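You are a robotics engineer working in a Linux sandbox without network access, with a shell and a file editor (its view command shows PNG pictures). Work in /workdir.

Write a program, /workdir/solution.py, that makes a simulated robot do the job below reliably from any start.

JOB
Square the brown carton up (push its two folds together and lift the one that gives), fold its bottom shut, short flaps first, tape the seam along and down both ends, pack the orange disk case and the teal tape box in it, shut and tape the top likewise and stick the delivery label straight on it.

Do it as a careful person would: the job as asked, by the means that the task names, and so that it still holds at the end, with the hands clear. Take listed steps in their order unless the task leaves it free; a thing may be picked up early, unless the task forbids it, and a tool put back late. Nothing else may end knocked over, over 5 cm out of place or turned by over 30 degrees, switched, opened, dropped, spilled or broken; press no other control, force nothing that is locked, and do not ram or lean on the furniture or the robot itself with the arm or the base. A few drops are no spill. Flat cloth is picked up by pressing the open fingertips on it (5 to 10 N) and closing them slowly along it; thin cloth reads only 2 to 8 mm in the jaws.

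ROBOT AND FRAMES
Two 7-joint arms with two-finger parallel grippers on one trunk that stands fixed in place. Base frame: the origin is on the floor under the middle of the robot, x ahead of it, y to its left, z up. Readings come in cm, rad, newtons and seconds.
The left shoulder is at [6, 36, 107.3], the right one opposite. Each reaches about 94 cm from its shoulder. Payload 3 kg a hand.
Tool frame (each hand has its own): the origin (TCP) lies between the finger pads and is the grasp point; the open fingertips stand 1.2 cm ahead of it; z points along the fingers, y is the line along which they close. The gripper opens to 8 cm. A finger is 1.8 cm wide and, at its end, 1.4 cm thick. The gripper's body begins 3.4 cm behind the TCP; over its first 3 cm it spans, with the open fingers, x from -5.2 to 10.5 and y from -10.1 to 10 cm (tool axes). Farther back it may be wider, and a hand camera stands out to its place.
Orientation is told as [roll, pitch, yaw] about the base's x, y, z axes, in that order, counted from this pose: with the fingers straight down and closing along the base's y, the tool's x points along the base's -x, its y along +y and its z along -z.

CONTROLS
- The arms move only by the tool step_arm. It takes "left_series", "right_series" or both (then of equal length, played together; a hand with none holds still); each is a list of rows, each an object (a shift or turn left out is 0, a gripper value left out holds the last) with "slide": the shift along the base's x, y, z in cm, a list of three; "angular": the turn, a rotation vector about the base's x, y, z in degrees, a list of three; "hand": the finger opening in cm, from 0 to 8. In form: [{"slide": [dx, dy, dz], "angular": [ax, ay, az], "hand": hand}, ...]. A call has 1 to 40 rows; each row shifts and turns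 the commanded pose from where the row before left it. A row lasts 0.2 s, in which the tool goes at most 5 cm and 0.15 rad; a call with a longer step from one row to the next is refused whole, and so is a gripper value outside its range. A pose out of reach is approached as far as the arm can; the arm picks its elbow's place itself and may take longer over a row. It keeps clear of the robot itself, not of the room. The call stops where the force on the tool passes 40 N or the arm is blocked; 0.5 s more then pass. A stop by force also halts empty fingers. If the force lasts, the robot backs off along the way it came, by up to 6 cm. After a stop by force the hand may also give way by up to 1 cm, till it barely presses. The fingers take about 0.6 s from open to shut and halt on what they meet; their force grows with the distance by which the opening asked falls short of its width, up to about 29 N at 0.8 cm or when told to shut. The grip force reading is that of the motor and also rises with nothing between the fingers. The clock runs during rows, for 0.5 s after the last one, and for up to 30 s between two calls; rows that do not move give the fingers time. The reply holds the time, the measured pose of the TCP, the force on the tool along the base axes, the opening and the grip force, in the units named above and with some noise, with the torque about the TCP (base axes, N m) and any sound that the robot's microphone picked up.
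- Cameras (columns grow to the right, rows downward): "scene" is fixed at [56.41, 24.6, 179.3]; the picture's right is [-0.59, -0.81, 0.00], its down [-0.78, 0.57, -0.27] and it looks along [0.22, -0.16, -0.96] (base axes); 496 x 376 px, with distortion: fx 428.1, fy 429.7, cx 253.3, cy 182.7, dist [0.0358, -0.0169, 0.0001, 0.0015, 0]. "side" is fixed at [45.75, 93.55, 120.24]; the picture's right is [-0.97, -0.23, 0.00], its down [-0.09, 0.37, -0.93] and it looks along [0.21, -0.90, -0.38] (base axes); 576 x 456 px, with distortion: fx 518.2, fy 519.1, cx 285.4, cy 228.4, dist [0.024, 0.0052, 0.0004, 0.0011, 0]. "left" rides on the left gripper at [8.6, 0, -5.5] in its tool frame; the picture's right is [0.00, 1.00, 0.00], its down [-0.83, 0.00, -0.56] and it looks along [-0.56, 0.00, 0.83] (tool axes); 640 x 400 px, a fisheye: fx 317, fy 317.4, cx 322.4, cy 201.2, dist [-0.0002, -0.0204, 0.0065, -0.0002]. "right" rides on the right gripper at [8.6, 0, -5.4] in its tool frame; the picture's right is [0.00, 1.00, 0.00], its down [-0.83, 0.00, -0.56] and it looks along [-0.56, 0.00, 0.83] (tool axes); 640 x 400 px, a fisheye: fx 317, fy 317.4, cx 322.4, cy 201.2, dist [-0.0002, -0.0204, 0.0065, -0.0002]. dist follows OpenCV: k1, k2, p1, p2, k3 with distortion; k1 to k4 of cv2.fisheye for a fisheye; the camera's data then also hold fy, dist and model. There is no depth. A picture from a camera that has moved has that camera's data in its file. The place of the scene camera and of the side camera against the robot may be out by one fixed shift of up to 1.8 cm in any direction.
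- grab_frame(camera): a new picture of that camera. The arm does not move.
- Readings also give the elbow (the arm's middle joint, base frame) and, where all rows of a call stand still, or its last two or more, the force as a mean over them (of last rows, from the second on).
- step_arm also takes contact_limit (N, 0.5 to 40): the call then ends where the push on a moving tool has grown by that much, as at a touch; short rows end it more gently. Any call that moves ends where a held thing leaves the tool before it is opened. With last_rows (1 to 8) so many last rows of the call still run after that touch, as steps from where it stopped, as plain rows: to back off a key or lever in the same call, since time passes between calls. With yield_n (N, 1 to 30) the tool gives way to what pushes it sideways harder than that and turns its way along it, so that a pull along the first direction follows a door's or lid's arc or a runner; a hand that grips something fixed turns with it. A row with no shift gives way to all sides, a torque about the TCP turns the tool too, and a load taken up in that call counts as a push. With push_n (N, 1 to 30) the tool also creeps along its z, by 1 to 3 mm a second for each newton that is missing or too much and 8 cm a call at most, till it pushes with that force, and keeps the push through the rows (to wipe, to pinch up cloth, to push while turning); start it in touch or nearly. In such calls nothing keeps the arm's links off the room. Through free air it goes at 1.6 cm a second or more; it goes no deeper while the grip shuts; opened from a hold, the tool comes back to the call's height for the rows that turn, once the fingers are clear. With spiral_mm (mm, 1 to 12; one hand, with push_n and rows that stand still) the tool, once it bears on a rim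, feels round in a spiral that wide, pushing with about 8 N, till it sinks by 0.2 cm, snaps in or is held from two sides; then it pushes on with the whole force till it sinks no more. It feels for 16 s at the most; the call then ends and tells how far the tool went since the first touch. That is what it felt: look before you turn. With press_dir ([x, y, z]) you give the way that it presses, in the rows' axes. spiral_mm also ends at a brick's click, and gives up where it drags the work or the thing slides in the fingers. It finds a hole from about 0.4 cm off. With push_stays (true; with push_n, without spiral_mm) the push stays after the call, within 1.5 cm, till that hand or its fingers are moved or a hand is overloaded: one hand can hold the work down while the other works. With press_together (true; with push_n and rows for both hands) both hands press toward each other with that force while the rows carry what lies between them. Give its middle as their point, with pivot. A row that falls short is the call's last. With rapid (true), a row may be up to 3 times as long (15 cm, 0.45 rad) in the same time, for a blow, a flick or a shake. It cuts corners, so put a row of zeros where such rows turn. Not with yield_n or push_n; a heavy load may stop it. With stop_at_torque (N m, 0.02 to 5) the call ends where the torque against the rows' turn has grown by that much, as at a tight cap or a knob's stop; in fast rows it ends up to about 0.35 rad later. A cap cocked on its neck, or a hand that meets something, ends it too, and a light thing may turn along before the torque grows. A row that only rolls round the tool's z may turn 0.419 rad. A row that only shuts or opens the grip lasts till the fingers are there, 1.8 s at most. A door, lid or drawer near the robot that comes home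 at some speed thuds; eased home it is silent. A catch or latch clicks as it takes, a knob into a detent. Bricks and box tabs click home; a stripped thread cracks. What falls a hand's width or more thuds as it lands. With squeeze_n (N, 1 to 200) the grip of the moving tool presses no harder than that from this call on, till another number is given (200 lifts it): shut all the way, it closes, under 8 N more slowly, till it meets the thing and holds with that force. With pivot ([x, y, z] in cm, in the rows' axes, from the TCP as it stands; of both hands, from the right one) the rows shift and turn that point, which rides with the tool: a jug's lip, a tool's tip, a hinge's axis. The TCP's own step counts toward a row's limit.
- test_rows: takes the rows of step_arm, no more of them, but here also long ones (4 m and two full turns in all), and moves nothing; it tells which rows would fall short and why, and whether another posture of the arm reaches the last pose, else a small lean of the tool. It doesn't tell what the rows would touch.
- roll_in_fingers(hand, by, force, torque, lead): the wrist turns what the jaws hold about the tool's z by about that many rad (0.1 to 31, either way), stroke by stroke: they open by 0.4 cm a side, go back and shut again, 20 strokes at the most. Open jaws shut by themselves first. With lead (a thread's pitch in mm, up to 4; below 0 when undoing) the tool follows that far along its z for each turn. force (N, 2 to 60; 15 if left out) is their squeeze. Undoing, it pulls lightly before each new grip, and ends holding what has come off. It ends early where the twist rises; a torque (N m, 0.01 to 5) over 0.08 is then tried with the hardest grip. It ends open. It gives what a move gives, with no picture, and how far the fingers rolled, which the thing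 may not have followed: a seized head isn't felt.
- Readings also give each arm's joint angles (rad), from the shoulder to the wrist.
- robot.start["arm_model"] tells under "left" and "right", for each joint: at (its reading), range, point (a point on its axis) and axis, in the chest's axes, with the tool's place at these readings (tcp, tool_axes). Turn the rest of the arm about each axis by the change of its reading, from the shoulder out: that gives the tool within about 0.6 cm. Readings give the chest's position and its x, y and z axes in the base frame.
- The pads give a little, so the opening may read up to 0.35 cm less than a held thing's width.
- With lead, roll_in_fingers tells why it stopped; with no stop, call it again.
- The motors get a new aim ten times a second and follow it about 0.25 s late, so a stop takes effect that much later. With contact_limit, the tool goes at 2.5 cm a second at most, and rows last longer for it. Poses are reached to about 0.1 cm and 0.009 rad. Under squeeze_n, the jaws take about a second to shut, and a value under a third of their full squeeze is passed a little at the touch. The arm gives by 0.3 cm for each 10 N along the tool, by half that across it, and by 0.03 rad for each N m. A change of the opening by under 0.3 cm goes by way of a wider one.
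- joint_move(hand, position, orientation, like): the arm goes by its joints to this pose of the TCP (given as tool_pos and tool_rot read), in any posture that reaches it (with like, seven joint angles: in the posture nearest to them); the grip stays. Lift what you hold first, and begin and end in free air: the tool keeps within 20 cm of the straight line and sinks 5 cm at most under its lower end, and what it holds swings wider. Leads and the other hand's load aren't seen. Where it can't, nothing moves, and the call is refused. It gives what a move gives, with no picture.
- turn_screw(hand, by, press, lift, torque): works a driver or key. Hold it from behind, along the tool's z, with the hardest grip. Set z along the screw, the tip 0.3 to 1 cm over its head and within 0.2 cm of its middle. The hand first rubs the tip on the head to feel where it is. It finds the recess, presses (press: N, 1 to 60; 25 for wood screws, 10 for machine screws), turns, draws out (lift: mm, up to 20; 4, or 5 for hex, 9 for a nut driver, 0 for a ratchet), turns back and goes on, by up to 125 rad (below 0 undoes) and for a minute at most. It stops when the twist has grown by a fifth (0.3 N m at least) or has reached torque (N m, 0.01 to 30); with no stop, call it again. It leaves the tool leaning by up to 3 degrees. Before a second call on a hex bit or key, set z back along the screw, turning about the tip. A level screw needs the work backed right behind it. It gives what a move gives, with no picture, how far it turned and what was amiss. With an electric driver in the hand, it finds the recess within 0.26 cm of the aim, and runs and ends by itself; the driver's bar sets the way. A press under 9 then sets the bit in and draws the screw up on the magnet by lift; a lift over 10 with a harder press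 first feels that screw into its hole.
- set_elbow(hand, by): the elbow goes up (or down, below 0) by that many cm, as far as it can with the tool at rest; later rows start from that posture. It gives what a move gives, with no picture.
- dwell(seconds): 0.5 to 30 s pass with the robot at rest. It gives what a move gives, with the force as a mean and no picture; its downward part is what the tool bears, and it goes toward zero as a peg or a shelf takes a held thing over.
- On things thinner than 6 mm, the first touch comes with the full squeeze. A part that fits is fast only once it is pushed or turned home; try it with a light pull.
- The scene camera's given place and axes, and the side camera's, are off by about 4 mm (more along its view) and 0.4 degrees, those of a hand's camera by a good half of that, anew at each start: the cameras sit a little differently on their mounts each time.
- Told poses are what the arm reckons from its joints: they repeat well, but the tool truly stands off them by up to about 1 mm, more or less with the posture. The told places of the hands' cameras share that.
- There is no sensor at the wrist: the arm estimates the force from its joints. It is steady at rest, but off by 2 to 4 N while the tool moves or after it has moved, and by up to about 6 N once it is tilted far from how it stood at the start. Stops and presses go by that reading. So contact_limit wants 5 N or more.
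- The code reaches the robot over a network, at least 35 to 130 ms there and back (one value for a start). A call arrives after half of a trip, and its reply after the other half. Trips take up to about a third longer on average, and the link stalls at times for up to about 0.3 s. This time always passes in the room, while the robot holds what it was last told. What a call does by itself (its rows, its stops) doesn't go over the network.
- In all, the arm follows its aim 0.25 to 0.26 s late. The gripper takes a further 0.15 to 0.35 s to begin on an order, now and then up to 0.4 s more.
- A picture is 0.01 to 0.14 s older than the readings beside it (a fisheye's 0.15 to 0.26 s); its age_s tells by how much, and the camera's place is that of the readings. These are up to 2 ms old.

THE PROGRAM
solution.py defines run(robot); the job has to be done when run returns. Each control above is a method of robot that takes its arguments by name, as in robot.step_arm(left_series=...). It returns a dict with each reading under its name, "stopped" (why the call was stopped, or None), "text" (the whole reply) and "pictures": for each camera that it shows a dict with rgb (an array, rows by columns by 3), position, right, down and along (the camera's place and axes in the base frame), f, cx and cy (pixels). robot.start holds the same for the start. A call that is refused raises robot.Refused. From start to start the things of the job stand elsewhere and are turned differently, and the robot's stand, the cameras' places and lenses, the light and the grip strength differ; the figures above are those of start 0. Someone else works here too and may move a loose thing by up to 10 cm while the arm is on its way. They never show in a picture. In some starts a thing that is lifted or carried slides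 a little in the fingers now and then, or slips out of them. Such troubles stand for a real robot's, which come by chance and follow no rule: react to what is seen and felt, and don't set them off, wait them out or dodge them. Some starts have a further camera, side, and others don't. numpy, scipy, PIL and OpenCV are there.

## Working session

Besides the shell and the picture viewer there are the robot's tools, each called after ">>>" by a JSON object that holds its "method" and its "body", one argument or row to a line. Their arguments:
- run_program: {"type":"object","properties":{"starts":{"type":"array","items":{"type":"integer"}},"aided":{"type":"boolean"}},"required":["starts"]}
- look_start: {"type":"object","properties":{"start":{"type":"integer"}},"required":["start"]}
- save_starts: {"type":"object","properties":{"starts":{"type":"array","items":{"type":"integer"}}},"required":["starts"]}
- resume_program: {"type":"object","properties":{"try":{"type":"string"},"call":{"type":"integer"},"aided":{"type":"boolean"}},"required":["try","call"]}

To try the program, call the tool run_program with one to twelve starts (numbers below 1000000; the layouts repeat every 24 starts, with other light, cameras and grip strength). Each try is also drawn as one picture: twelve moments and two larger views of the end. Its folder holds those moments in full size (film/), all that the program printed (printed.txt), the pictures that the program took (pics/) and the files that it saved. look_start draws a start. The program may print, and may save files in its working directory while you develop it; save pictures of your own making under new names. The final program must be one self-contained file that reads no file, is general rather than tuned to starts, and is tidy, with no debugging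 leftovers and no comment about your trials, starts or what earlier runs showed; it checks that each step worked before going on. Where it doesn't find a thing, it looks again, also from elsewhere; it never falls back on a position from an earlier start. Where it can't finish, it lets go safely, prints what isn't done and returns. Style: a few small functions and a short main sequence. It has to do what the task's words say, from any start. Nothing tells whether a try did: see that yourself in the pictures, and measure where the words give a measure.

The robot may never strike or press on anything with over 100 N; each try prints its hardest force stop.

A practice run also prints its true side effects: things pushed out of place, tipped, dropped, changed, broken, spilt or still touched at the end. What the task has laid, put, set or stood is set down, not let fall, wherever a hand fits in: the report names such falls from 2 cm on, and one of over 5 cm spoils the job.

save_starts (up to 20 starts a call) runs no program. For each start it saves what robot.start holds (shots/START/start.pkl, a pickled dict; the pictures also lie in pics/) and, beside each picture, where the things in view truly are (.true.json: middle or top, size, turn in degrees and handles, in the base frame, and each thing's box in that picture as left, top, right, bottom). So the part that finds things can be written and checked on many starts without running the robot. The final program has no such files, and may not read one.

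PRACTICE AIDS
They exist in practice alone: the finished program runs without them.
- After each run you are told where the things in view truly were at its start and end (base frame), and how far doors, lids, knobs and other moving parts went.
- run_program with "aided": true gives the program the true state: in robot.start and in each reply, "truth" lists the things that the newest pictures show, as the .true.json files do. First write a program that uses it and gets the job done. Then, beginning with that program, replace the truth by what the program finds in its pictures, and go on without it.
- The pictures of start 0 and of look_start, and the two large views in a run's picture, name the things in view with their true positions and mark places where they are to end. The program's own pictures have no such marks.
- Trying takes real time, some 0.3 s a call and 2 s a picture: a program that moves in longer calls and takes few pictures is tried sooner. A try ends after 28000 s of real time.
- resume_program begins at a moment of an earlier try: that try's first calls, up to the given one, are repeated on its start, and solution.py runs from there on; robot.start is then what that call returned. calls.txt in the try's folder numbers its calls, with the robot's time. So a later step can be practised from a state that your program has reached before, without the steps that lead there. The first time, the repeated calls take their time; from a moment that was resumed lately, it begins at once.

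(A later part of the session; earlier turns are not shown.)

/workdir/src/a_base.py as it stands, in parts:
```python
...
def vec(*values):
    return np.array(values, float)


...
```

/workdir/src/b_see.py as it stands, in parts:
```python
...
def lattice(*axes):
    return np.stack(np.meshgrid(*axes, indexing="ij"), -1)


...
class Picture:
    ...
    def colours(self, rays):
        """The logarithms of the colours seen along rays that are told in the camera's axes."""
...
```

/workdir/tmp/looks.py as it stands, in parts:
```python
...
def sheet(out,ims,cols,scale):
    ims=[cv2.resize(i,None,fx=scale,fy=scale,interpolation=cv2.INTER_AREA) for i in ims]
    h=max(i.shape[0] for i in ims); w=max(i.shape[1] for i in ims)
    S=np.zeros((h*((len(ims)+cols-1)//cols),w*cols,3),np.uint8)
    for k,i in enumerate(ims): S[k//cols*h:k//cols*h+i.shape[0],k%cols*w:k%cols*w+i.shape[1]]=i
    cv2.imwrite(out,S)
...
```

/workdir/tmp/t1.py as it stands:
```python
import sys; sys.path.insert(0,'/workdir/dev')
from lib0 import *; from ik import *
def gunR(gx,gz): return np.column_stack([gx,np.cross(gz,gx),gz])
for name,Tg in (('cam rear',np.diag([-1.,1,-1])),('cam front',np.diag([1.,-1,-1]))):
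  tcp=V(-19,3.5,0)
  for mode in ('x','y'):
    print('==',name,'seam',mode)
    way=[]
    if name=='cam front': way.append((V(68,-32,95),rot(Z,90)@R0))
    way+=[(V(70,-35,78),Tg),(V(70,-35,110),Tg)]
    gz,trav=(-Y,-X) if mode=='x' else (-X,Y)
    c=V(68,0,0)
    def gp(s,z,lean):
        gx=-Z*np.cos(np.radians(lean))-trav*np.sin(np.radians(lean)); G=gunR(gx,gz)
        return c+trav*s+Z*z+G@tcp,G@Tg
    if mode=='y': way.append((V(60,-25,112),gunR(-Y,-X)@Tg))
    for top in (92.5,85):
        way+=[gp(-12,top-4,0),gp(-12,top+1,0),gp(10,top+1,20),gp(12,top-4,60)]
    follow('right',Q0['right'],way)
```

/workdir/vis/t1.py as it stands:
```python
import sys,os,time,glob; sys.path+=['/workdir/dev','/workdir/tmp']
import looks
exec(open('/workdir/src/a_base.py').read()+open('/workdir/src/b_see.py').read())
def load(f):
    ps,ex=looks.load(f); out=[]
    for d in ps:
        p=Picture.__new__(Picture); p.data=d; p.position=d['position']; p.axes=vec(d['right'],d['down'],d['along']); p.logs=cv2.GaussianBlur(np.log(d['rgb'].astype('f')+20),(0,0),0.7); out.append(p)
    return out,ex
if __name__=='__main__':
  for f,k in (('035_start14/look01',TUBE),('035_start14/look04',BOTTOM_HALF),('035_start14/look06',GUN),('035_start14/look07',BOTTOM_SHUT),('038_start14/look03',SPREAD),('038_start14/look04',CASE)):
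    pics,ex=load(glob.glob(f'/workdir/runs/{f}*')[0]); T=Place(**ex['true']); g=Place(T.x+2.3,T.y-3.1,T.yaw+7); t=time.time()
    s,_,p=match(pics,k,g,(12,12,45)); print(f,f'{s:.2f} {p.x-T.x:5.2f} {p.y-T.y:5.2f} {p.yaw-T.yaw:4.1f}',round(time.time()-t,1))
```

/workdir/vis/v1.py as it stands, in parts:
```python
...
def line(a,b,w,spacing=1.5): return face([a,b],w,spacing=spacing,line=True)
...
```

```bash
cd /workdir; cat src/c_steps.py
```

```text
# ---------------------------------------------------------------- moving things about

def take(arms, side, thing, place, home, offset, axes, width, force):
    """Grip a thing at `offset` in its frame, and note where it belongs."""
    def pose(height, opening=None):
        return place.pose(offset + Z * height, axes, opening)

    arms.move(side, pose(16, 8), pose(5))
    last_look(arms, side, thing, place)
    arms.move(side, pose(0), step=0.5, contact_limit=10)
    if abs(arms.grip(side, force) - width) > 0.5:
        arms.release(side, 8)
        raise Failed(f"the fingers missed the {thing.name}")
    arms.homes[side] = home.pose(offset, axes)


def put_back(arms, side):
    """Take what a hand holds home, lower it till it touches and let go."""
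    point, axes, _ = arms.homes[side]
    arms.move(side, (vec(min(point[0], 68), point[1], TABLE + 28), axes, None), (point + 12 * Z, axes, None),
              step=3, turn=6)
    arms.move(side, (point + 2.5 * Z, axes, None), step=2)
    arms.move(side, (point - 0.2 * Z, axes, None), step=0.4, contact_limit=8)
    arms.release(side, min(arms.read(side, "opening") + 3.5, 8))
    arms.move(side, arms.shifted(side, Z * 3), arms.shifted(side, Z * 14), step=2)


def back_off(arms):
    """After a mishap: lift both hands, and put back what they hold."""
    for side in (RIGHT, LEFT):
        with suppress(Failed):
            arms.move(side, arms.shifted(side, Z * np.clip(TABLE + 32 - arms.aim[side][0][2], 3, 14)), step=1.5)
    for side in filter(arms.holds, NAMES):
        with suppress(Failed):
            put_back(arms, side)
    arms.homes.clear()


def slide(arms, thing, start, goal, heading=0):
    """Press the fingertips on a thing and take it to the goal; there, small circles let it turn easily."""
    def pose(place, height):
        return place.pose(facing @ vec(-1, aside, height), facing @ hand(0, 0, 15), opening, TIP_CAMERA_SIDE)

    def circling(share):
        angle = 360 * circles * share
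        return Place(goal.x + 1.5 * sin(angle), goal.y + 1.5 * (cos(angle) - 1), start.toward(goal, share).yaw)

    if thing is FLAT:
        side, opening, aside, facing, per_circle = RIGHT, 8, -3, np.eye(3), 10
    else:
        side, opening, aside, facing, per_circle = LEFT, 2.5, 0, rot(Z, heading - start.yaw), 20
    circles = round(abs(goal.yaw - start.yaw) / per_circle + 0.3)
    make_room(arms, -side, goal)
    arms.move(side, pose(start, 17), pose(start, 2 * thing.height + 1))
    if not arms.move(side, pose(start, thing.height - 0.6), step=0.3, contact_limit=6):
        raise Failed("the fingertips met nothing")
    low = arms.aim[side][0][2] - pose(start, 0)[0][2] - 0.4
    way = [start, start, *map(circling, np.linspace(0, 1, 10 * circles + 2)), goal, goal]
    arms.move(side, *[pose(place, low) for place in way], step=1.2)
    arms.move(side, pose(goal, 20))


def carry(arms, box, goal, half, rolls, heights):
    """Hug the carton between both hands, roll it away from the robot and set it down at the goal."""
    def pose(side, place, roll, height, gap, opening=None):
        dip = 15 - 35 * roll / 180
        axes = rot(Y, roll) @ hand(-90 * side, (dip - 90) * side)
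        return place.pose(vec(0, side * (half + gap + 0.9 * abs(sin(dip))), height), axes, opening, TIP)

    (first, last), (take, put) = rolls, heights
    top = 18 if last != first else take + 1
    opening = 7 if first % 180 == 0 else 5
    arms.both(pose, (box, first, 30, 10, opening), (box, first, take + 7, 3), (box, first, take, 1.5))
    arms.both(pose, (box, first, take, -0.25), step=0.5)
    way = [(box.toward(goal, share), first + (last - first) * share, top, -0.25) for share in np.linspace(0, 1, 31)]
    arms.both(pose, *way, (goal, last, put + 1, -0.25), step=2)
    arms.both(pose, (goal, last, put - 0.05, -0.25), (goal, last, put, 1), step=0.4)
    arms.both(pose, (goal, last, put + 7, 4), (goal, last, 30, 10))


def turn_box(arms, box, goal):
    """Pinch the top of a long flap and turn the standing carton."""
    def pose(place, height, opening=None):
        return place.pose(vec(0, -7.675, 22.8 + height), hand(180), opening)

    make_room(arms, LEFT, box)
    arms.move(RIGHT, pose(box, 10, 5), pose(box, 0))
    if arms.grip(RIGHT, 200) < 0.15:
        raise Failed("the fingers missed the flap")
    arms.homes[RIGHT] = pose(box, 0)
    arms.move(RIGHT, pose(box, 2.5), step=0.6)
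    arms.move(RIGHT, *[pose(box.toward(goal, share), 2.5) for share in np.linspace(0, 1, 16)])
    arms.move(RIGHT, pose(goal, 0), step=0.6)
    arms.release(RIGHT, 4)
    arms.move(RIGHT, pose(goal, 10))


# ---------------------------------------------------------------- folding

def square_up(arms, flat):
    """Push the two folds together, lift the right one and hold it far past square, as it springs back."""
    def pose(side, angle, gap, rise=0, opening=None):
        if side == LEFT:
            y = 18 + gap + np.interp(angle, [71, 110, 130], [0, 4.6, 17])
            z, tilt = np.interp(angle, [16, 50, 110, 130], [0.42, 0.75, 0.75, 16]), np.interp(angle, [16, 50], [11, 20])
        else:
            y, z, tilt = -3 - 15 * cos(angle) - gap, 0.42 + 15 * sin(angle), np.interp(angle, [45, 100], [15, 0])
        return flat.pose(vec(0, y, z + rise), hand(-90 * side, -tilt * side), opening, TIP_FAR_SIDE)

    arms.both(pose, (2, 2, 20, 5), (2, 2, 1))
    arms.both(pose, (2, 1.5), (2, -0.65), step=0.4)
    arms.both(pose, (4, -0.65), (6, -0.65), (10, -0.65), (16, -0.6), step=0.4)
    arms.both(pose, *[(angle, -0.15) for angle in range(20, 136, 5)], step=2)
    arms.call("dwell", seconds=13)
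    arms.move(RIGHT, *[pose(RIGHT, angle, 0, max(0, 10.5 - angle / 10)) for angle in range(130, 89, -5)], step=1.5)
    arms.move(RIGHT, arms.shifted(RIGHT, Z * 12))


def at_short_flap(box, hinge, side, inward, height, opening=8, aside=0):
    """The left hand serves the near or left flap, the right hand the other, each with its inner finger."""
    axes = hand(-90 * side, -25 * side, 0 if side == LEFT else 15)
    if box.yaw < -45:
        axes, aside = hand(90, 12), 0
    finger = TIP + Y * (opening / 2 + 0.7) * np.sign(axes[0, 1] * side)
    return box.pose(vec(side * (inward - 10.675), side * aside, hinge + height), axes, opening, finger)


def fold_short_flaps(arms, box, hinge, spread):
    """Fold both short flaps in, far past shut, so that they stay down."""
    def pose(side, *step):
        return at_short_flap(box, hinge, side, *step)

    outside, height = (-6.3, 4) if spread else (-3.5, 6)
    arms.both(pose, (outside, 15, 0, 14), (outside, 12, 0), (outside, height, 0))
    arms.both(pose, (-2.3, 5.6), (-0.9, 6), (0.6, 5.8), (2, 5), (2.4, 3.3), (2.4, 0.5), (2.2, -3), (1.6, -3.6),
              step=0.7)
    arms.call("dwell", seconds=5)
    arms.both(pose, (2.2, -3), (2.4, 3), (2.4, 13), (2.4, 15, 8, 10), step=2)


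def fold_long_flaps(arms, box, hinge, spread):
    """Fold both long flaps down onto the short ones, and hold them a while so that they spring back less."""
    def pose(side, angle, gap=0):
        tilt = np.interp(angle, [-45, 20], [60, 40])
        off = 0.175 + 0.9 * abs(cos(tilt + angle)) + gap
        y, z = 7.675 - 5.2 * sin(angle) + off * cos(angle), hinge + 5.2 * cos(angle) + off * sin(angle)
        return box.pose(vec(0, side * y, z), hand(-90 * side, -tilt * side), None, TIP)

    def beside(side, height):
        return box.pose(vec(0, side * 17, hinge + height), hand(-90 * side, -55 * side), 7, TIP)

    arms.both(beside, (14,), (4,))
    arms.both(pose, *[(angle,) for angle in range(-50 if spread else -20, 91, 10)], step=1.2)
    arms.call("dwell", seconds=6)
    arms.both(pose, (70, 1), (45, 2), step=2)
    arms.both(beside, (13,))


def hold_shut(arms, box, hinge):
    """Shut the sprung long flaps with the left hand's two fingers, following their arcs, and hold them."""
    def pose(height, opening):
        return box.pose(vec(-8.3, 0, hinge + height), hand(0, 0, 15), opening, TIP_CAMERA_SIDE)

    arms.move(LEFT, pose(14, 8), pose(5.5, 8))
    for angle in (45, 55, 67, 80):
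        opening = 2 * (7.675 - 5.8 * sin(angle)) + 0.3 * cos(angle)
        arms.move(LEFT, pose(5.8 * cos(angle) + 0.2, opening), step=0.3)
    arms.move(LEFT, pose(-0.5, None), step=0.3)


def spread_flaps(arms, box):
    """Bend the top flaps outward so that a hand fits in."""
    def long(side, angle, rise=0, inward=0, opening=None):
        offset = vec(0, side * (7.5 + 5.3 * sin(angle) - inward), 9.9 + 5.3 * cos(angle) + rise)
        return box.pose(offset, hand(-90 * side, -20 * side), opening, TIP_CAMERA_SIDE)

    def short(side, *step):
        return at_short_flap(box, 9.5, side, *step)

    arms.both(long, (0, 9, 0, 7), (0, 4, 1.7), (0, 0, 1.7))
    arms.both(long, *[(angle,) for angle in range(0, 101, 10)], step=1.5)
    arms.both(long, (70, 2, 1), (45, 6, 1), (45, 12))
    arms.both(short, (2.2, 16, 8, 10), (2.2, 11), (2.2, 5.3))
    arms.both(short, (0, 5.3, 3.6), *[(0.9 - 5.3 * sin(a), 5.3 * cos(a), 3.6) for a in range(12, 53, 10)], step=1)
    arms.both(short, (-0.5, 6, 3.6), (0, 11, 3.6), (0, 15, 3.6, 18))


# ---------------------------------------------------------------- taping

TAIL = 4.1


def run_tape(arms, box, top):
    """Roll the gun up the far end, along the seam and down the near end, and cut there."""
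    def roll(*way, **options):
        return arms.move(RIGHT, *[roller(*step) for step in way], **options)

    def roller(x, z, lean, y=0):
        gun = rot(Y, 90 - lean) @ rot(X, 90)
        return box.pose(vec(x, y, top + z) - gun @ to_roller, gun @ hand())

    def on_flap(y, height):
        return box.pose(vec(0, y, top + height), hand(-90, -45), 8, TIP_CAMERA_SIDE)

    wall, to_roller = 12.1, vec(17.65, -3.5, -0.2)
    roll((wall + 1.5, 2, 0, -15), (wall + 1.5, -2, 0), (wall + 1, -TAIL, 0), step=3, turn=6)
    roll((wall - 1.5, -TAIL, 0), (wall - 2.4, -0.9, 0), step=0.5)
    arms.heard = ""
    roll((wall - 0.5, -0.9, 0), (11.8, 0.8, 0), (11.2, 1.7, 0), (10.2, 1.9, 0), step=0.6)
    if not roll((10.2, 0, 0), step=0.1, contact_limit=7):
        raise Failed("the roller did not meet the flaps")
    to_roller[0] += arms.aim[RIGHT][0][2] - roller(10.2, 1.25, 0)[0][2]
    roll((10.2, 0.9, 0), (4.5, 0.9, 0), step=0.6)
    arms.move(LEFT, arms.shifted(LEFT, Z * 2), arms.shifted(LEFT, Z * 4 + Y * 16, 8), on_flap(12, 5), on_flap(5.5, 2))
    arms.move(LEFT, on_flap(5.5, -0.45), step=0.4)
    roll((0, 0.85, 10), (-7, 0.7, 25), (-10.4, 0.65, 30), step=0.8)
    roll((-11.3, 1.2, 35), (-13, 0.5, 55), (-13, -0.9, 68), step=0.8)
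    roll((0.8 - wall, -0.9, 68), step=0.4)
    torn = "snap" in arms.heard
    roll((1 - wall, -TAIL, 68), step=0.4)
    arms.heard = ""
    for lean in (42, 36, 30, 24):
        roll((0.6 - wall, -TAIL, lean), step=0.4, turn=3)
        if "snap" in arms.heard:
            break
    roll((-wall - 3, -TAIL, lean), (-wall - 4, 8, 30), (-wall, 12, 10, -22), step=2.5)
    arms.move(LEFT, on_flap(5.5, 2), on_flap(14, 14), step=2)
    if torn:
        raise Failed("the tape tore on the way")


def tape_seam(arms, box, top, gun, gun_home):
    take(arms, RIGHT, GUN, gun, gun_home, vec(1, 0, 3.1), hand(), 2.2, 200)
    arms.move(RIGHT, arms.shifted(RIGHT, Z * 10), Place(box.x + 3, box.y - 35).pose(Z * 15, hand()), step=3)
    hold_shut(arms, box, top - 0.2)
    run_tape(arms, box, top)
    put_back(arms, RIGHT)


# ---------------------------------------------------------------- packing and labelling

def put_in(arms, item, place, box, floor):
    """Set an item down in the middle of the carton, on what is `floor` high there."""
    axes, grasp = hand(-90, 22), item.height - 0.6
    make_room(arms, RIGHT, Place(box.x, box.y - 3))
    take(arms, LEFT, item, place, place, Z * grasp, axes, 5.5, 25)
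    arms.move(LEFT, place.pose(Z * 21, axes), box.pose(vec(0, 1, 21), axes), box.pose(vec(0, 1, 17), axes))
    arms.move(LEFT, box.pose(vec(0, 1, floor + grasp + 0.1), axes), step=0.5, contact_limit=7)
    arms.release(LEFT, 7)
    arms.move(LEFT, box.pose(vec(0, 1, 14), axes), step=1.5)
    arms.move(LEFT, box.pose(vec(0, 1, 21), axes), box.pose(vec(-4, 10, 25), axes))


def peel_label(arms, side, label):
    """Lift the end that stands out from the feeder on the lower finger, pinch it and peel the label off."""
    def pose(x, height, opening=None):
        return label.pose(vec(x - 5.7, 0, 7.5 + height), hand(-90 * side, 0, 45), opening, TIP)

    arms.move(side, pose(-5, 18, 8), pose(-2, 8))
    last_look(arms, side, LABEL, label)
    arms.move(side, pose(-2, 7, 2.8), pose(-2, 0), step=1.5)
    arms.move(side, pose(1.9, 0), step=0.5)
    arms.move(side, pose(2.1, 1.9), step=0.3)
    arms.grip(side, 200)
    arms.move(side, pose(2.4, 3.5), pose(4.5, 8), pose(2, 11), step=0.5)
    arms.move(side, pose(-4, 16))


def stick_label(arms, side, box):
    """Lay the label along one long flap, slip the finger out from under it and press it down all over."""
    def lay(x, height, opening=0):
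        finger = TIP - Y * side * opening / 2
        return box.pose(vec(x - 5.7, 3.6 * side, 10 + height), hand(-90 * side, 0, 40), opening, finger)

    def press(x, height, opening):
        return box.pose(vec(x, 3.6 * side, 10 + height), hand(), opening, TIP)

    arms.move(side, lay(5.5, 13), lay(5.5, 9))
    arms.move(side, lay(5.3, 8), lay(3, 5), lay(2.2, 2.8), step=0.5)
    arms.move(side, lay(2.2, 0.8), step=0.2, contact_limit=8)
    low = arms.aim[side][0][2] - lay(0, 0)[0][2]
    arms.move(side, *[lay(2.2, low, opening / 2) for opening in range(1, 7)], step=0.3)
    arms.move(side, lay(-1.5, low, 3), step=0.3)
    arms.move(side, lay(-3, 9, 3), press(0, 8, 4))
    for opening in (4, 1):
        for x in np.linspace(4.7, -4.7, 6):
            arms.move(side, press(x, 1, opening), press(x, 0.5, opening), step=2)
            arms.move(side, press(x, -0.35, opening), *[press(x, -0.35, opening)] * 2, press(x, 1, opening), step=0.3)
    arms.release(side, 8)
    arms.move(side, press(0, 15, 8))
```

```bash
cd /workdir; cat src/d_main.py; cat src/z_dev.py; cat ex/g1.py; cat tmp/ed.py; cat build.sh
```

```text
# ---------------------------------------------------------------- checking and trying again

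TRIES = 3


@dataclass
class Scene:
    work: Place  # where the carton is folded, taped and packed
    flat_spot: Place  # where it is squared up
    item_spots: list  # where the items wait
    gun_home: Place
    state: Thing  # the carton as it was last seen
    box: Place
    places: dict  # where the other things were last seen


def attempt(arms, action, *arguments):
    """Tell whether the action went through; if it did not, back off."""
    try:
        action(arms, *arguments)
        return True
    except Failed as failure:
        print(f"{action.__name__}: {failure}")
        back_off(arms)
        return False


def locate(arms, scene, thing):
    _, scene.places[thing] = find(arms, (thing, scene.places[thing]))
    return scene.places[thing]


def reached(arms, scene, state, goal=None):
    """Look at the carton; tell whether it is now in that state, and at the goal if there is one."""
    scene.state, scene.box = find(arms, (state, goal or scene.box), (scene.state, scene.box))
    return scene.state is state and (goal is None or scene.box.near(goal, 2, 5))


def change(arms, scene, state, goal, action, *arguments):
    """Act on the carton until it is seen in that state, and at the goal if there is one."""
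    for _ in range(TRIES):
        attempt(arms, action, scene.box, *arguments)
        if reached(arms, scene, state, goal):
            return
        if scene.state is state:
            return bring_to(arms, scene, goal)
    raise Failed(f"{action.__name__} did not work")


def bring_to(arms, scene, goal):
    """Move the carton, as it is, to the goal."""
    for _ in range(TRIES + 1):
        if scene.box.near(goal, 2, 5):
            return
        if scene.state is BOTTOM_HALF:
            attempt(arms, turn_box, scene.box, goal)
        else:
            half, roll, height = (10.85, 90, 11.2) if scene.state is TUBE else (7.85, 180, 6)
            attempt(arms, carry, scene.box, goal, half, (roll, roll), (height, height))
        reached(arms, scene, scene.state, goal)
    raise Failed("the carton would not go to its place")


def lay_out(arms, scene, thing, goal):
    """Slide an item or the flat carton to the goal, and tell just where it lies."""
    for _ in range(TRIES + 3):
        place = locate(arms, scene, thing)
        place.yaw = goal.yaw + 30 + wrap(place.yaw - goal.yaw - 30, 180)
        if place.near(goal, 1.5, 4 if thing is FLAT else 10):
            return place
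        if scene.state is SPREAD and place.y < scene.box.y + 26:
            scene.places[thing] = Place(place.x, scene.box.y + 29, place.yaw)
            attempt(arms, slide, thing, place, scene.places[thing], -90)
        elif attempt(arms, slide, thing, place, goal):
            scene.places[thing] = goal
    raise Failed(f"the {thing.name} would not go to its place")


def put_aside(arms, scene, *items):
    """Slide the items to the waiting spots in an order in which their ways do not cross."""
    places = {item: locate(arms, scene, item) for item in items}
    order = sorted(items, key=lambda item: places[item].x / 2 - places[item].y)
    for item, spot in zip(order, scene.item_spots[-len(items):]):
        lay_out(arms, scene, item, spot)


# ---------------------------------------------------------------- the job

def survey(arms):
    """Find the things, and choose spots that are within reach and clear of the gun and the label feeder."""
    pictures = overview(arms)
    edge = table_edge(pictures[0])
    places = {thing: search(pictures, thing)[2] for thing in (FLAT, GUN, LABEL, CASE, TAPE_BOX)}
    _, places[GUN] = find(arms, (GUN, places[GUN]))
    x = max(edge + 10, min(places[LABEL].x - 19, 65))
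    work = Place(x, max(places[GUN].y + 30.5, 1.4 * (x - 70)), 3 * min(65 - x, 0))
    flat_spot = Place(x, max(places[GUN].y + 35.5, work.y - 7.3))
    item_spots = [Place(edge + 8, flat_spot.y + aside, 90) for aside in (48.5, 38)]
    return Scene(work, flat_spot, item_spots, places[GUN], FLAT, places[FLAT], places)


def square(arms, scene):
    put_aside(arms, scene, CASE, TAPE_BOX)
    spot = scene.flat_spot
    for _ in range(TRIES):
        attempt(arms, square_up, lay_out(arms, scene, FLAT, spot))
        scene.state, scene.box = find(arms, (TUBE, Place(spot.x, spot.y + 7.3)), (FLAT, spot))
        if scene.state is TUBE:
            return
    raise Failed("the carton fell flat again")


def fold_bottom(arms, scene):
    work = scene.work
    landing = Place(work.x + 3.3, work.y)
    change(arms, scene, STOOD, Place(work.x, work.y, -90), carry, landing, 10.85, (90, 180), (11.2, 12.4))
    change(arms, scene, BOTTOM_HALF, None, fold_short_flaps, 16.85, False)
    bring_to(arms, scene, work)
    change(arms, scene, BOTTOM_AJAR, None, fold_long_flaps, 17.2, False)


def tape(arms, scene):
    shut = BOTTOM_SHUT if scene.state is BOTTOM_AJAR else TOP_SHUT
    for _ in range(TRIES):
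        bring_to(arms, scene, scene.work)
        taped = attempt(arms, tape_seam, scene.box, shut.height, locate(arms, scene, GUN), scene.gun_home)
        if reached(arms, scene, shut) and taped:
            if all(tape_runs_down(arms, scene.box, shut.height, side) for side in NAMES):
                return
    raise Failed("the seam is not taped from end to end")


def pack_item(arms, scene, floor, item, *others):
    for _ in range(TRIES + 1):
        put_aside(arms, scene, item, *others)
        attempt(arms, put_in, item, scene.places[item], scene.box, floor)
        reached(arms, scene, SPREAD)
        if lies_inside(arms, item, scene.box, floor):
            return
    raise Failed(f"the {item.name} is not in the carton")


def pack(arms, scene):
    change(arms, scene, OPEN, scene.work, carry, scene.work, 7.85, (0, 180), (11.6, 5.95))
    change(arms, scene, SPREAD, None, spread_flaps)
    pack_item(arms, scene, CARD_THICKNESS, CASE, TAPE_BOX)
    pack_item(arms, scene, CARD_THICKNESS + CASE.height, TAPE_BOX)


def fold_top(arms, scene):
    change(arms, scene, TOP_HALF, None, fold_short_flaps, 9.45, True)
    change(arms, scene, TOP_AJAR, None, fold_long_flaps, 9.8, True)


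def label(arms, scene):
    for _ in range(TRIES):
        wrist = locate(arms, scene, LABEL).point(-18 * X)
        side, clearance = (LEFT, 12) if wrist[1] > 0 else (RIGHT, 19)
        if scene.box.y > wrist[1] - clearance:
            reached(arms, scene, TOP_SHUT)
            bring_to(arms, scene, Place(scene.work.x, min(wrist[1] - clearance, scene.box.y - 2) - 1.5))
            locate(arms, scene, LABEL)
        make_room(arms, -side, scene.box)
        if attempt(arms, peel_label, side, scene.places[LABEL]):
            attempt(arms, stick_label, side, scene.box)
        reached(arms, scene, TOP_SHUT)
        score, _, place = match(look(arms, TOP_SHUT, scene.box), STUCK_LABEL, scene.box, (6, 6, 45))
        if score > STUCK_LABEL.least:
            if abs(place.yaw - scene.box.yaw) > 8:
                raise Failed("the label sits askew")
            return
    raise Failed("the label is not on the carton")


STEPS = {"square the carton up": square, "fold the bottom shut": fold_bottom, "tape the bottom": tape,
         "pack the case and the tape box": pack, "fold the top shut": fold_top, "tape the top": tape,
         "stick the label on": label}


def run(robot):
    arms, to_do = Arms(robot), list(STEPS)
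    try:
        scene = survey(arms)
        for words, step in STEPS.items():
            step(arms, scene)
            to_do.remove(words)
    except (Failed, robot.Refused) as failure:
        print(f"Stopped: {failure}. Not done: {', '.join(to_do)}.")
        back_off(arms)


# ================================================================ DEV
import pickle, sys, traceback
KEY={id(v):k for k,v in list(globals().items()) if isinstance(v,Thing)}
L_,W_,TH=21.0,15.0,0.35
def tdict(t):
    t=t or []
    if isinstance(t,dict): t=t.get('things',t)
    return {x['name']:x for x in t}
def fit_truth(T,th0):
    th=None
    for k,sg in (('left',0),('right',0),('back',1)):
        t=T.get(f'brown carton {k} wall')
        if t: th=180-t['now'] if sg else t['now']
    known=th is not None
    if th is None: th=th0
    d=vec(cos(th),0,sin(th)); m=vec(sin(th),0,-cos(th))
    P={'front':(vec(0,0,0),-Z,L_),'right':(vec(L_/2,0,0)+d*W_/2,m,W_),'back':(d*W_,Z,L_),'left':(vec(-L_/2,0,0)+d*W_/2,-m,W_)}; a=[];bb=[];fl={}
    if 'brown carton' in T: a.append(vec(0,0,-TH/2)); bb.append(T['brown carton']['centre'])
    for k,(c,m,wd) in P.items():
        t=T.get(f'brown carton {k} wall')
        if t: a.append(c+m*TH/2); bb.append(t['centre'])
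        for e,sg in (('bottom',-1),('top',1)):
            t=T.get(f'brown carton {k} {e} flap')
            if t:
                hp=c+m*TH/2+Y*sg*(4.8 if wd==L_ else 4.4); fl[k,e]=t['now']
                a+= [hp,hp+3.8*(Y*sg*cos(t['now'])-m*sin(t['now']))]; bb+=[t['pivot'],t['centre']]
    a=np.array(a);bb=np.array(bb,float); assert len(a)>=4
    R=Rotation.align_vectors(bb-bb.mean(0),a-a.mean(0))[0].as_matrix()
    return bb.mean(0)-R@a.mean(0)+R@(P['back'][0]/2),R,th if known else np.nan,fl
PICS=[]; COUNT=[0]
def from_truth(T,thing,guess):
    t=T.get('red tape gun' if thing is GUN else thing.name)
    if thing.name=='carton':
        mid,C,th,fl=fit_truth(T,2 if thing is FLAT else 90); yaw=np.degrees(np.arctan2(C[1,0],C[0,0]))
        if thing in (FLAT,TUBE): yaw=np.degrees(np.arctan2(C[1,1],C[0,1]))
        yaw=guess.yaw+wrap(yaw-guess.yaw,180)
        note=f"z {mid[2]-75:.2f} th {th:.1f} "+' '.join(f"{k[0].replace('back','K')[0]}{k[1][0]}={v:.0f}" for k,v in sorted(fl.items(),key=lambda q:q[0][::-1]) if abs(v)>1.5)
        return Place(mid[0],mid[1],yaw),note
    x,y,z=t['centre']; note=f"z {z-75:.1f}"
    if thing is GUN: return Place(*Place(x,y,t['yaw']).point(vec(-4.6,-1.3,0))[:2],t['yaw']),note
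    if thing is LABEL: return Place(x,y,t['yaw']+90),note
    return Place(x,y,guess.yaw+wrap(t['yaw']-guess.yaw,180)),note
def fmt(p): return f'{p.x:.1f} {p.y:.1f} {p.yaw:.0f}'
_init=Picture.__init__
def init(s,arms,side):
    _init(s,arms,side); s.T=tdict(arms.readings.get('truth')); s.cam=NAMES[side]; s.arms=arms; s.tool=arms.measured(side); PICS[:]=[s]
Picture.__init__=init
_match=match; LAST=[None,None]
def match(pics,thing,guess,spans):
    score,_,place=_match(pics,thing,guess,spans); T={}; arms=pics[0].arms; true=None; note=''
    new=LAST[0] is not pics
    if new:
        for p in pics: T.update(p.T)
        if T and thing.name=='carton' and spans[0]<20: T.update(tdict(arms.call('grab_frame',camera='scene').get('truth')))
        LAST[:]=pics,T; COUNT[0]+=1
    T=LAST[1]; key=KEY.get(id(thing),'IN')
    if T:
        try: true,note=from_truth(T,LABEL if thing is STUCK_LABEL else thing,place)
        except Exception: note='no truth'
    if thing is STUCK_LABEL and true: true.yaw=wrap(true.yaw,180)
    err=f"e {place.x-true.x:.1f} {place.y-true.y:.1f} {place.yaw-true.yaw:.0f}" if true else ''
    if new:
        print(f"{COUNT[0]} #{CALLS[0]} {key} {fmt(place)} s{score:.2f} {err} {note}",file=LOOKS,flush=True)
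        pickle.dump(([{**p.data,'position':p.position,'told':p.data['position'],'cam':p.cam,'tool':p.tool,'rgb':cv2.imencode('.png',p.data['rgb'])[1]} for p in pics],
            dict(T=T,guess=vars(guess),true=true and vars(true),found=vars(place),score=score,note=note,key=key)),open(f"look{COUNT[0]:02d}_{key}.pkl",'wb'))
    else: print(f"      {key} {fmt(place)} s{score:.2f} {err if spans[0]>20 else ''}",file=LOOKS,flush=True)
    return score,thing,place
LOOKS=open('looks.txt','w')
CALLS=[0]; LOG=open('moves.txt','w')
_call=Arms.call
def call(s,name,**k):
    r=_call(s,name,**k); CALLS[0]+=1
    if name!='grab_frame':
        f=sys._getframe(1)
        while f.f_code.co_name in('follow','move','both','grip','release','roll','settle'): f=f.f_back
        L=s.readings
        print(f"#{CALLS[0]} {f.f_code.co_name}:{f.f_lineno} t{L['time_s']}",*[f"| {h[0]} p{L[h+'_tool_pos']} F{L[h+'_contact_force']} o{L[h+'_opening']} g{L[h+'_grip_force']:.0f}".replace(', ',' ') for h in ('left','right')],r.get('heard') or '',(r['stopped'] or '')[:110],file=LOG,flush=True)
        open('texts.txt','a').write(f"#{CALLS[0]} {r['text']}\n")
        if 'out of reach' in r['text']: print('   REACH',f.f_code.co_name,f.f_lineno,[l[:170] for l in r['text'].split(chr(10)) if 'out of reach' in l])
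    return r
Arms.call=call
_back=back_off
def back_off(arms):
    e=sys.exc_info()
    if e[2]: print('   at',f'#{CALLS[0]}',[f'{f.name}:{f.lineno}' for f in traceback.extract_tb(e[2])][1:-1])
    _back(arms)
def state(arms,tag,thing=None,cams=('scene','side')):
    T={}
    for c in cams:
        try: T.update(tdict(arms.call('grab_frame',camera=c).get('truth')))
        except arms.robot.Refused: pass
    try: p,note=from_truth(T,thing or TOP_SHUT,Place(0,0))
    except Exception: p,note=Place(0,0),'no truth'
    print(tag,f'#{CALLS[0]}',f'{p.x:.2f} {p.y:.2f} {p.yaw:.1f}',note,'FL',arms.read(LEFT,'contact_force'),'FR',arms.read(RIGHT,'contact_force'),flush=True)
    return p
_trd=tape_runs_down; ENDS=[0]
def tape_runs_down(arms,box,top,side):
    r=_trd(arms,box,top,side); p=PICS[-1]; ENDS[0]+=1; print('   tail',side,r,file=LOOKS,flush=True)
    pickle.dump(([{**p.data,'position':p.position,'told':p.data['position'],'cam':p.cam,'tool':p.tool,'rgb':cv2.imencode('.png',p.data['rgb'])[1]}],dict(found=vars(box),top=top)),open(f"ends{ENDS[0]}.pkl",'wb'))
    return r
def gtruth(arms):
    T={}
    for c in ('scene','side','right','left'):
        with suppress(arms.robot.Refused): T.update(tdict(_call(arms,'grab_frame',camera=c).get('truth')))
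        if 'red tape gun' in T: return T['red tape gun']
def gstate(t):
    if t is None or t['centre'][2]<74: return 'gone'
    return 'A' if t['tilt']<30 else 'C' if t['tilt']>150 else 'B' if t['centre'][2]-t['handles'][0][2]>2.3 else 'D'
def dropit(arms,box,top,share):
    def roller(x, z, lean, y=0):
        gun = rot(Y, 90 - lean) @ rot(X, 90)
        return box.pose(vec(x, y, top + z) - gun @ vec(17.65, -3.5, -0.2), gun @ hand())
    W=[arms.aim[RIGHT],arms.shifted(RIGHT, Z * 10), Place(box.x + 3, box.y - 35).pose(Z * 15, hand()),roller(13.6, 2, 0, -15),roller(13.6,-2,0)]
    P=[]
    for a,b,n in zip(W,W[1:],(4,6,22,6)): P+=blend(RIGHT,a,b,n)
    k=int(share*(len(P)-6))+2
    with suppress(Failed):
        arms.move(RIGHT,*P[:k],step=3.9,turn=8); print('   from',arms.read(RIGHT,'tool_pos'),end=' ')
        arms.move(RIGHT,*[(p[0],p[1],2.6) for p in P[k:k+6]],step=3.9,turn=8)
    arms.call('dwell',seconds=1.5); arms.settle(RIGHT); arms.move(RIGHT,arms.shifted(RIGHT,0,8)); back_off(arms)
    arms.move(RIGHT,Place(50,-45).pose(Z*34,hand(0,0,8),8))
def run(robot):
    arms=Arms(robot); box=Place(65,-7); make_room(arms,LEFT,box); rng=np.random.default_rng(SEED); arms.move(RIGHT,Place(50,-45).pose(Z*34,hand(0,0,8),8))
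    for n in range(40):
        t=gtruth(arms); s=gstate(t); print(n,s,t and (t['centre'],t['yaw'],t['tilt'],t['handles'][0]),flush=True)
        if s=='gone': return
        h=vec(*t['handles'][0]); c=vec(*t['centre']); yaw=np.degrees(np.arctan2(*(c-h)[1::-1]))-{'A':11.1,'C':-11.1}.get(s,0)
        g=Place(*Place(h[0],h[1],yaw).point(4.7*X)[:2],yaw)
        try:
          if s in 'BD':
            sg=1 if s=='B' else -1; ax=hand(wrap(yaw-40,180)+40-yaw)
            arms.move(RIGHT,g.pose(vec(8,-5*sg,22),ax,0),g.pose(vec(8,-5*sg,9.5),ax)); arms.move(RIGHT,g.pose(vec(8,4*sg,9.5),ax),step=0.6); arms.move(RIGHT,g.pose(vec(8,4*sg,25),ax,8))
            arms.move(RIGHT,Place(50,-45).pose(Z*34,hand(0,0,8),8))
          else:
            arms.move(RIGHT,g.pose(vec(1,0,20),hand(),8),g.pose(vec(1,0,7),hand())); arms.move(RIGHT,g.pose(vec(1,0,3.1),hand()),step=0.8); arms.grip(RIGHT,200)
            dropit(arms,box,17.4,rng.random())
        except Failed as e: print('   ',str(e)[:60]); back_off(arms); arms.move(RIGHT,Place(50,-45).pose(Z*34,hand(0,0,8),8))
SEED=1
def back_off(arms):
    with suppress(Failed): arms.move(RIGHT, arms.shifted(RIGHT, Z * np.clip(TABLE + 32 - arms.aim[RIGHT][0][2], 3, 14)), step=2.5)
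def sub(f,a,b):
    f='/workdir/src/'+{'a':'a_base','b':'b_see','c':'c_steps','d':'d_main','z':'z_dev'}.get(f,f)+'.py'
    s=open(f).read(); assert s.count(a)==1,(f,a,s.count(a)); open(f,'w').write(s.replace(a,b))
import re
def repl(f,name,new):
    f='/workdir/src/'+{'a':'a_base','b':'b_see','c':'c_steps','d':'d_main','z':'z_dev'}[f]+'.py'; s=open(f).read()
    m=re.search(rf'^def {name}\(.*?(?=^\n\n\S|\Z)',s,re.S|re.M); new=new.lstrip('\n')
    open(f,'w').write(s[:m.start()]+new+s[m.end()+(0 if new else 2):])
cat src/a_base.py src/b_see.py src/c_steps.py src/d_main.py src/z_dev.py $1 > solution.py
```

```bash
cd /workdir; cat vis/mount2.py; echo ------; cat vis/mount.py; echo ------; cat vis/guns.py; echo -----; cat vis/over.py; echo ----; cat vis/ends.py; ls runs | tail -30
```

```text
import sys; sys.path+=['/workdir/vis']
from t1 import *
from multiprocessing import Pool
def fit(p):
    tcp,axes,_=p.data['tool']; seen=tcp; p.position=vec(*p.data['told'])
    for step, reach in ((0.15, 0.2), (0.04, 0.1), (0.015, 0.06)):
        origins = seen + step * lattice(*[range(-5, 6)] * 3).reshape(-1, 3)
        scores = agreement([p], FINGER_PADS, origins, axes, reach); seen = origins[np.argmax(scores)]
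    return (tcp-seen)@axes,scores.max()
def one(d):
    O={'left':[],'right':[]}; S={}; out=[]
    for f in sorted(glob.glob(d+'/look*.pkl'),key=lambda f:int(f.split('look')[-1].split('_')[0])):
        for p in load(f)[0]:
            h=p.data['cam']; old=(p.position-p.data['told'])@p.data['tool'][1]
            if len(O[h])>=16: continue
            S[h]=S.get(h,0)+p.logs; p.logs=S[h]/(len(O[h])+1); O[h].append((*fit(p),old))
    for h,v in O.items():
        m=v[-1][0]; out.append(f"{d[5:]} {h[0]} {np.round(m,2)} s{v[0][1]:.2f}/{v[-1][1]:.2f} new "+''.join(str(min(9,int(np.linalg.norm(a-m)*10))) for a,_,_ in v)+' old '+''.join(str(min(9,int(np.linalg.norm(o-m)*10))) for _,_,o in v))
        cv2.imwrite(f'tmp/mean_{d[5:]}_{h[0]}.png',np.clip(np.exp(S[h]/len(v))-20,0,255).astype('u1')[::-1,::-1,::-1])
    return '\n'.join(out)
if __name__=='__main__':
    for l in Pool(2).map(one,sys.argv[1:]): print(l)
------
import sys,pickle,glob,numpy as np
for d in sys.argv[1:]:
    O={'left':[],'right':[]}
    for f in sorted(glob.glob(d+'/look*.pkl'),key=lambda f:int(f.split('look')[-1].split('_')[0])):
        for p in pickle.load(open(f,'rb'))[0]:
            O[p['cam']].append(((np.array(p['position'])-p['told'])@p['tool'][1],f.split('look')[-1][:-4]))
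    for h,v in O.items():
        a=np.array([x[0] for x in v]); m=np.median(a,0); e=np.linalg.norm(a-m,axis=1)
        print(d[5:],h[0],len(a),np.round(m,2),f'mad {np.median(e):.2f} p90 {np.percentile(e,90):.2f}',' '.join(f'{v[i][1]}:{e[i]:.1f}'+('z' if not a[i].any() else '') for i in np.where(e>0.3)[0])[:150])
------
import sys; sys.path+=['/workdir/vis']
from t1 import *
from multiprocessing import Pool
def one(f):
    pics,ex=load(f); g=Place(**ex['found']); t=time.time()
    r=[match(pics,k,g,(12,12,45)) for k in (GUN,*FALLEN_GUNS)]
    return f"{f[5:]:32s} n{len(pics)} old {ex['score']:.2f} "+' | '.join(f'{s:.2f} {p.x-g.x:5.1f} {p.y-g.y:5.1f} {p.yaw-g.yaw:3.0f}' for s,_,p in r)+f' {time.time()-t:.1f}s'
if __name__=='__main__':
    for l in Pool(6).map(one,sys.argv[1:]): print(l)
-----
import sys; sys.path+=['/workdir/vis']
from t1 import *
def draw(p,thing,place):
    im=p.data['rgb'][...,::-1].copy(); im=cv2.resize(im,None,fx=2,fy=2)
    P=np.array([place.point(q[0]) for q in thing.probes]); r=(P-p.position)@p.axes.T
    x,y,z=r.T; rad=np.hypot(x,y); a=np.arctan2(rad,z); sc=a*np.polyval([*p.data['dist'][::-1],1],a*a)/rad
    for u,v in zip(p.data['cx']+p.data['f']*x*sc,p.data['cy']+p.data['fy']*y*sc): cv2.circle(im,(int(2*u+1),int(2*v+1)),1,(255,255,0),-1)
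    return im[::-1,::-1].copy()
if __name__=='__main__':
  ims=[]
  for f in sys.argv[2:]:
    pics,ex=load(f); th=eval(sys.argv[1]); s,_,pl=match(pics,th,Place(**ex['found']),(2,2,30))
    for p in pics:
        s1,_,p1=match([p],th,pl,(2,2,5)); print(f,f'{s:.2f} alone {s1:.2f} {p1.x-pl.x:.1f} {p1.y-pl.y:.1f} {p1.yaw-pl.yaw:.1f}',np.round(p.position-p.data['told'],2)); ims.append(draw(p,th,pl))
  looks.sheet('tmp/o.png',ims,2,0.6)
----
import sys; sys.path+=['/workdir/vis']
from t1 import *
ims=[]
for f in sys.argv[1:]:
    pics,ex=load(f); box=Place(**ex['found']); top=ex['top']
    for p in pics:
        sg=np.sign(p.position[0]-box.x)
        g=lattice(sg*10.85,np.arange(-8,8,.08),top-np.arange(-.5,10.5,.08))[0].transpose(1,0,2)
        pts=vec(box.x,box.y,75)+g@rot(Z,box.yaw).T
        c=p.colours((pts-p.position)@p.axes.T); im=np.clip((np.exp(c)-20)*1.5,0,255).astype('u1')[...,::-1].copy()
        r=c[...,0]-c[...,2]; d=r[:,88:112].mean(1)-np.r_[r[:,30:50].T,r[:,150:170].T].mean(0)
        print(f[5:],'far' if sg>0 else 'near',' '.join(f'{v:.2f}' for v in d[12:110:6]))
        for k in range(0,11): cv2.line(im,(0,int((k+.5)/.08)),(14 if k%5==0 else 6,int((k+.5)/.08)),(255,255,255))
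        cv2.putText(im,f[5:].replace('start','').replace('.pkl','')+(' far' if sg>0 else ' near'),(3,132),0,.4,(0,255,255)); ims.append(im)
looks.sheet('tmp/o.png',ims,6,1)
047_start43
048_start24
048_start35
048_start37
048_start38
048_start39
048_start40
048_start41
048_start42
048_start44
048_start45
048_start46
048_start47
049_start45
050_start45
051_start48
051_start49
051_start50
051_start51
051_start52
051_start53
051_start54
051_start55
051_start56
051_start57
051_start58
051_start59
052_start56
053_start56
054_start56
```

```bash
cd /workdir; cat vis/t1.py; cat > vis/pads.py <<'EOF'
import sys; sys.path+=['/workdir/vis']
from t1 import *
# rectified view of the plane x=0.83 (tool frame) for several runs; told position
ims=[]
for d in sys.argv[1:]:
    fs=sorted(glob.glob(d+'/look*.pkl'),key=lambda f:int(f.split('look')[-1].split('_')[0]))
    for h in ('left','right'):
        ps=[p for f in fs[:14] for p in load(f)[0] if p.data['cam']==h]
        p=ps[0]; tcp,axes,_=p.data['tool']; p.position=vec(*p.data['told'])
        g=lattice(0.83,np.arange(-7,7,.03),np.arange(2.2,-2.5,-.03))[0].transpose(1,0,2)
        c=p.colours((tcp+g@axes.T-p.position)@p.axes.T); im=np.clip((np.exp(c)-20)*1.5,0,255).astype('u1')[...,::-1].copy()
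        for y in (-5,-4,4,5): cv2.line(im,(int((y+7)/.03),0),(int((y+7)/.03),12),(0,255,255))
        for z in (.97,-.63): cv2.line(im,(0,int((2.2-z)/.03)),(12,int((2.2-z)/.03)),(0,255,255))
        cv2.putText(im,d[5:]+h[0],(170,150),0,.45,(0,255,255)); ims.append(im)
looks.sheet('tmp/o.png',ims,4,1)
EOF
python3 vis/pads.py runs/051_start5[01258] runs/048_start4[02456]
```

```text
import sys,os,time,glob; sys.path+=['/workdir/dev','/workdir/tmp']
import looks
exec(open('/workdir/src/a_base.py').read()+open('/workdir/src/b_see.py').read())
def load(f):
    ps,ex=looks.load(f); out=[]
    for d in ps:
        p=Picture.__new__(Picture); p.data=d; p.position=d['position']; p.axes=vec(d['right'],d['down'],d['along']); p.logs=cv2.GaussianBlur(np.log(d['rgb'].astype('f')+20),(0,0),0.7); out.append(p)
    return out,ex
if __name__=='__main__':
  for f,k in (('035_start14/look01',TUBE),('035_start14/look04',BOTTOM_HALF),('035_start14/look06',GUN),('035_start14/look07',BOTTOM_SHUT),('038_start14/look03',SPREAD),('038_start14/look04',CASE)):
    pics,ex=load(glob.glob(f'/workdir/runs/{f}*')[0]); T=Place(**ex['true']); g=Place(T.x+2.3,T.y-3.1,T.yaw+7); t=time.time()
    s,_,p=match(pics,k,g,(12,12,45)); print(f,f'{s:.2f} {p.x-T.x:5.2f} {p.y-T.y:5.2f} {p.yaw-T.yaw:4.1f}',round(time.time()-t,1))
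```

View /workdir/tmp/o.png

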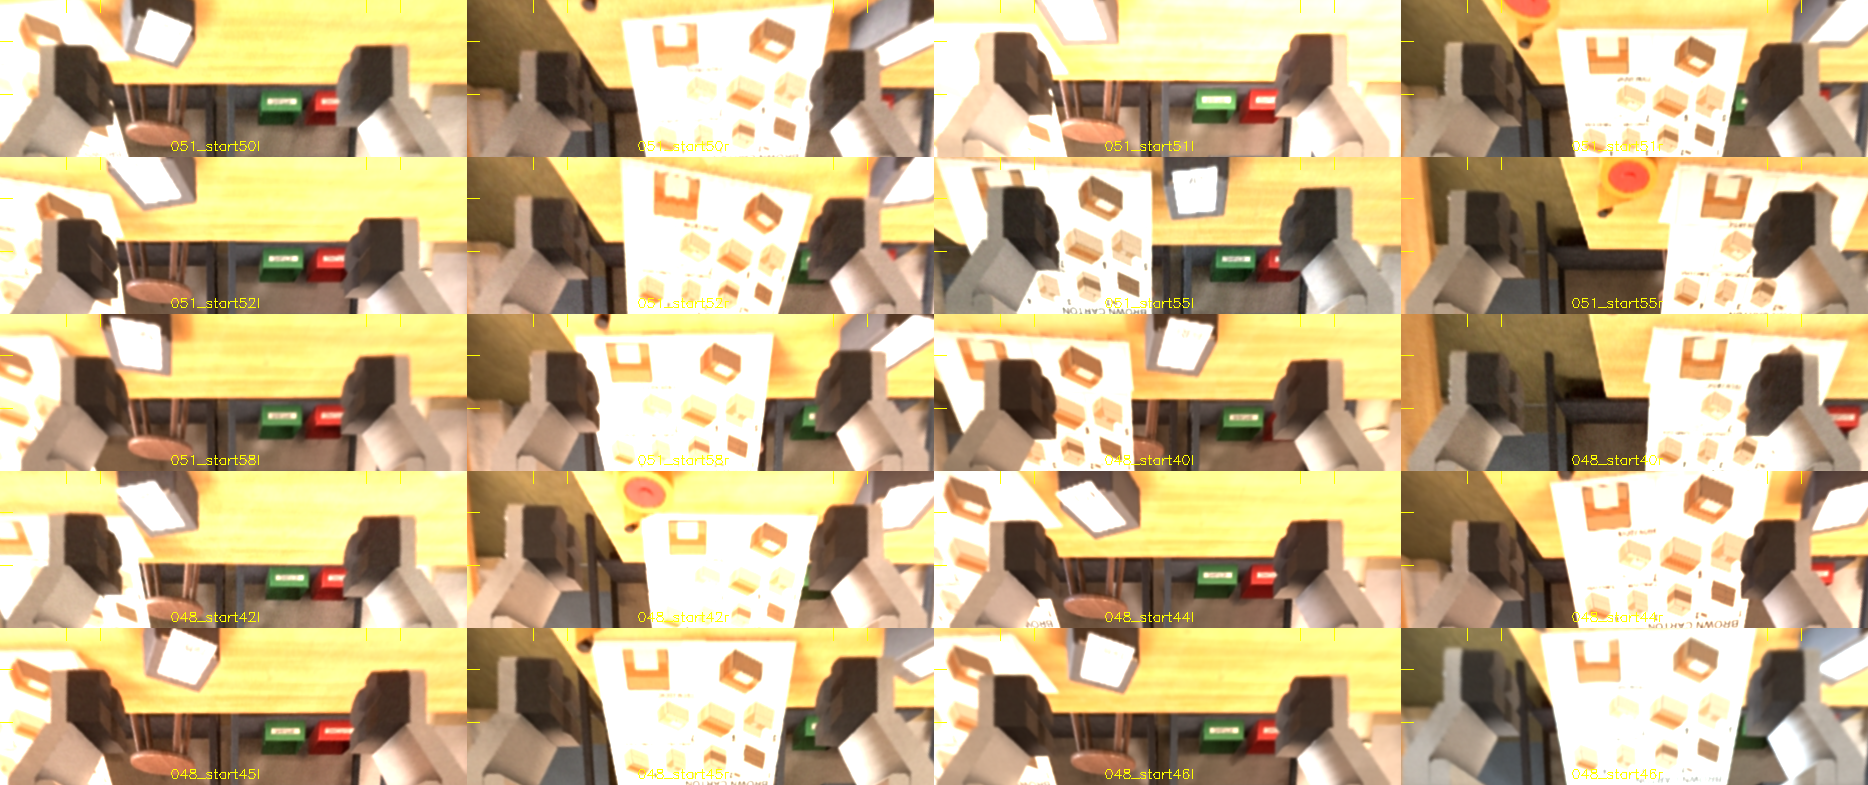

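```bash
cd /workdir; cat > vis/pads2.py <<'EOF'
import sys; sys.path+=['/workdir/vis']
from t1 import *
S=0;n=0
for d in sys.argv[1:]:
    fs=sorted(glob.glob(d+'/look*.pkl'),key=lambda f:int(f.split('look')[-1].split('_')[0]))
    ps=[p for f in fs[:24] for p in load(f)[0] if p.data['cam']=='left']
    m=np.median([(p.position-p.data['told'])@p.data['tool'][1] for p in ps],0); print(d,np.round(m,2))
    for p in ps:
        tcp,axes,_=p.data['tool']; p.position=vec(*p.data['told'])+axes@m
        g=lattice(0.83,np.arange(-7,7,.01),np.arange(2,-3,-.01))[0].transpose(1,0,2)
        S=S+p.colours((tcp+g@axes.T-p.position)@p.axes.T); n+=1
im=np.clip((np.exp(S/n)-20)*1.6,0,255).astype('u1')[...,::-1].copy()
for y in np.arange(-7,7,1):
  for z in np.arange(-3,2,1): cv2.drawMarker(im,(int((y+7)/.01),int((2-z)/.01)),(0,255,255),0,7)
cv2.imwrite('tmp/o.png',im)
EOF
python3 vis/pads2.py runs/051_start4[89] runs/051_start5[0345679] runs/048_start4[0246]
```

```text
runs/051_start48 [-0.35 -0.1   0.09]
runs/051_start49 [-0.14 -0.11  0.08]
runs/051_start50 [-0.08  0.3   0.17]
runs/051_start53 [ 0.22 -0.18 -0.23]
runs/051_start54 [-0.31 -0.3   0.33]
runs/051_start55 [ 0.03 -0.02 -0.32]
runs/051_start56 [-0.07 -0.08  0.04]
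runs/051_start57 [ 0.16  0.03 -0.19]
runs/051_start59 [-0.05 -0.48  0.01]
runs/048_start40 [ 0.08  0.09 -0.01]
runs/048_start42 [-0.09  0.08  0.1 ]
runs/048_start44 [0.2  0.03 0.04]
runs/048_start46 [-0.17  0.17  0.28]
```

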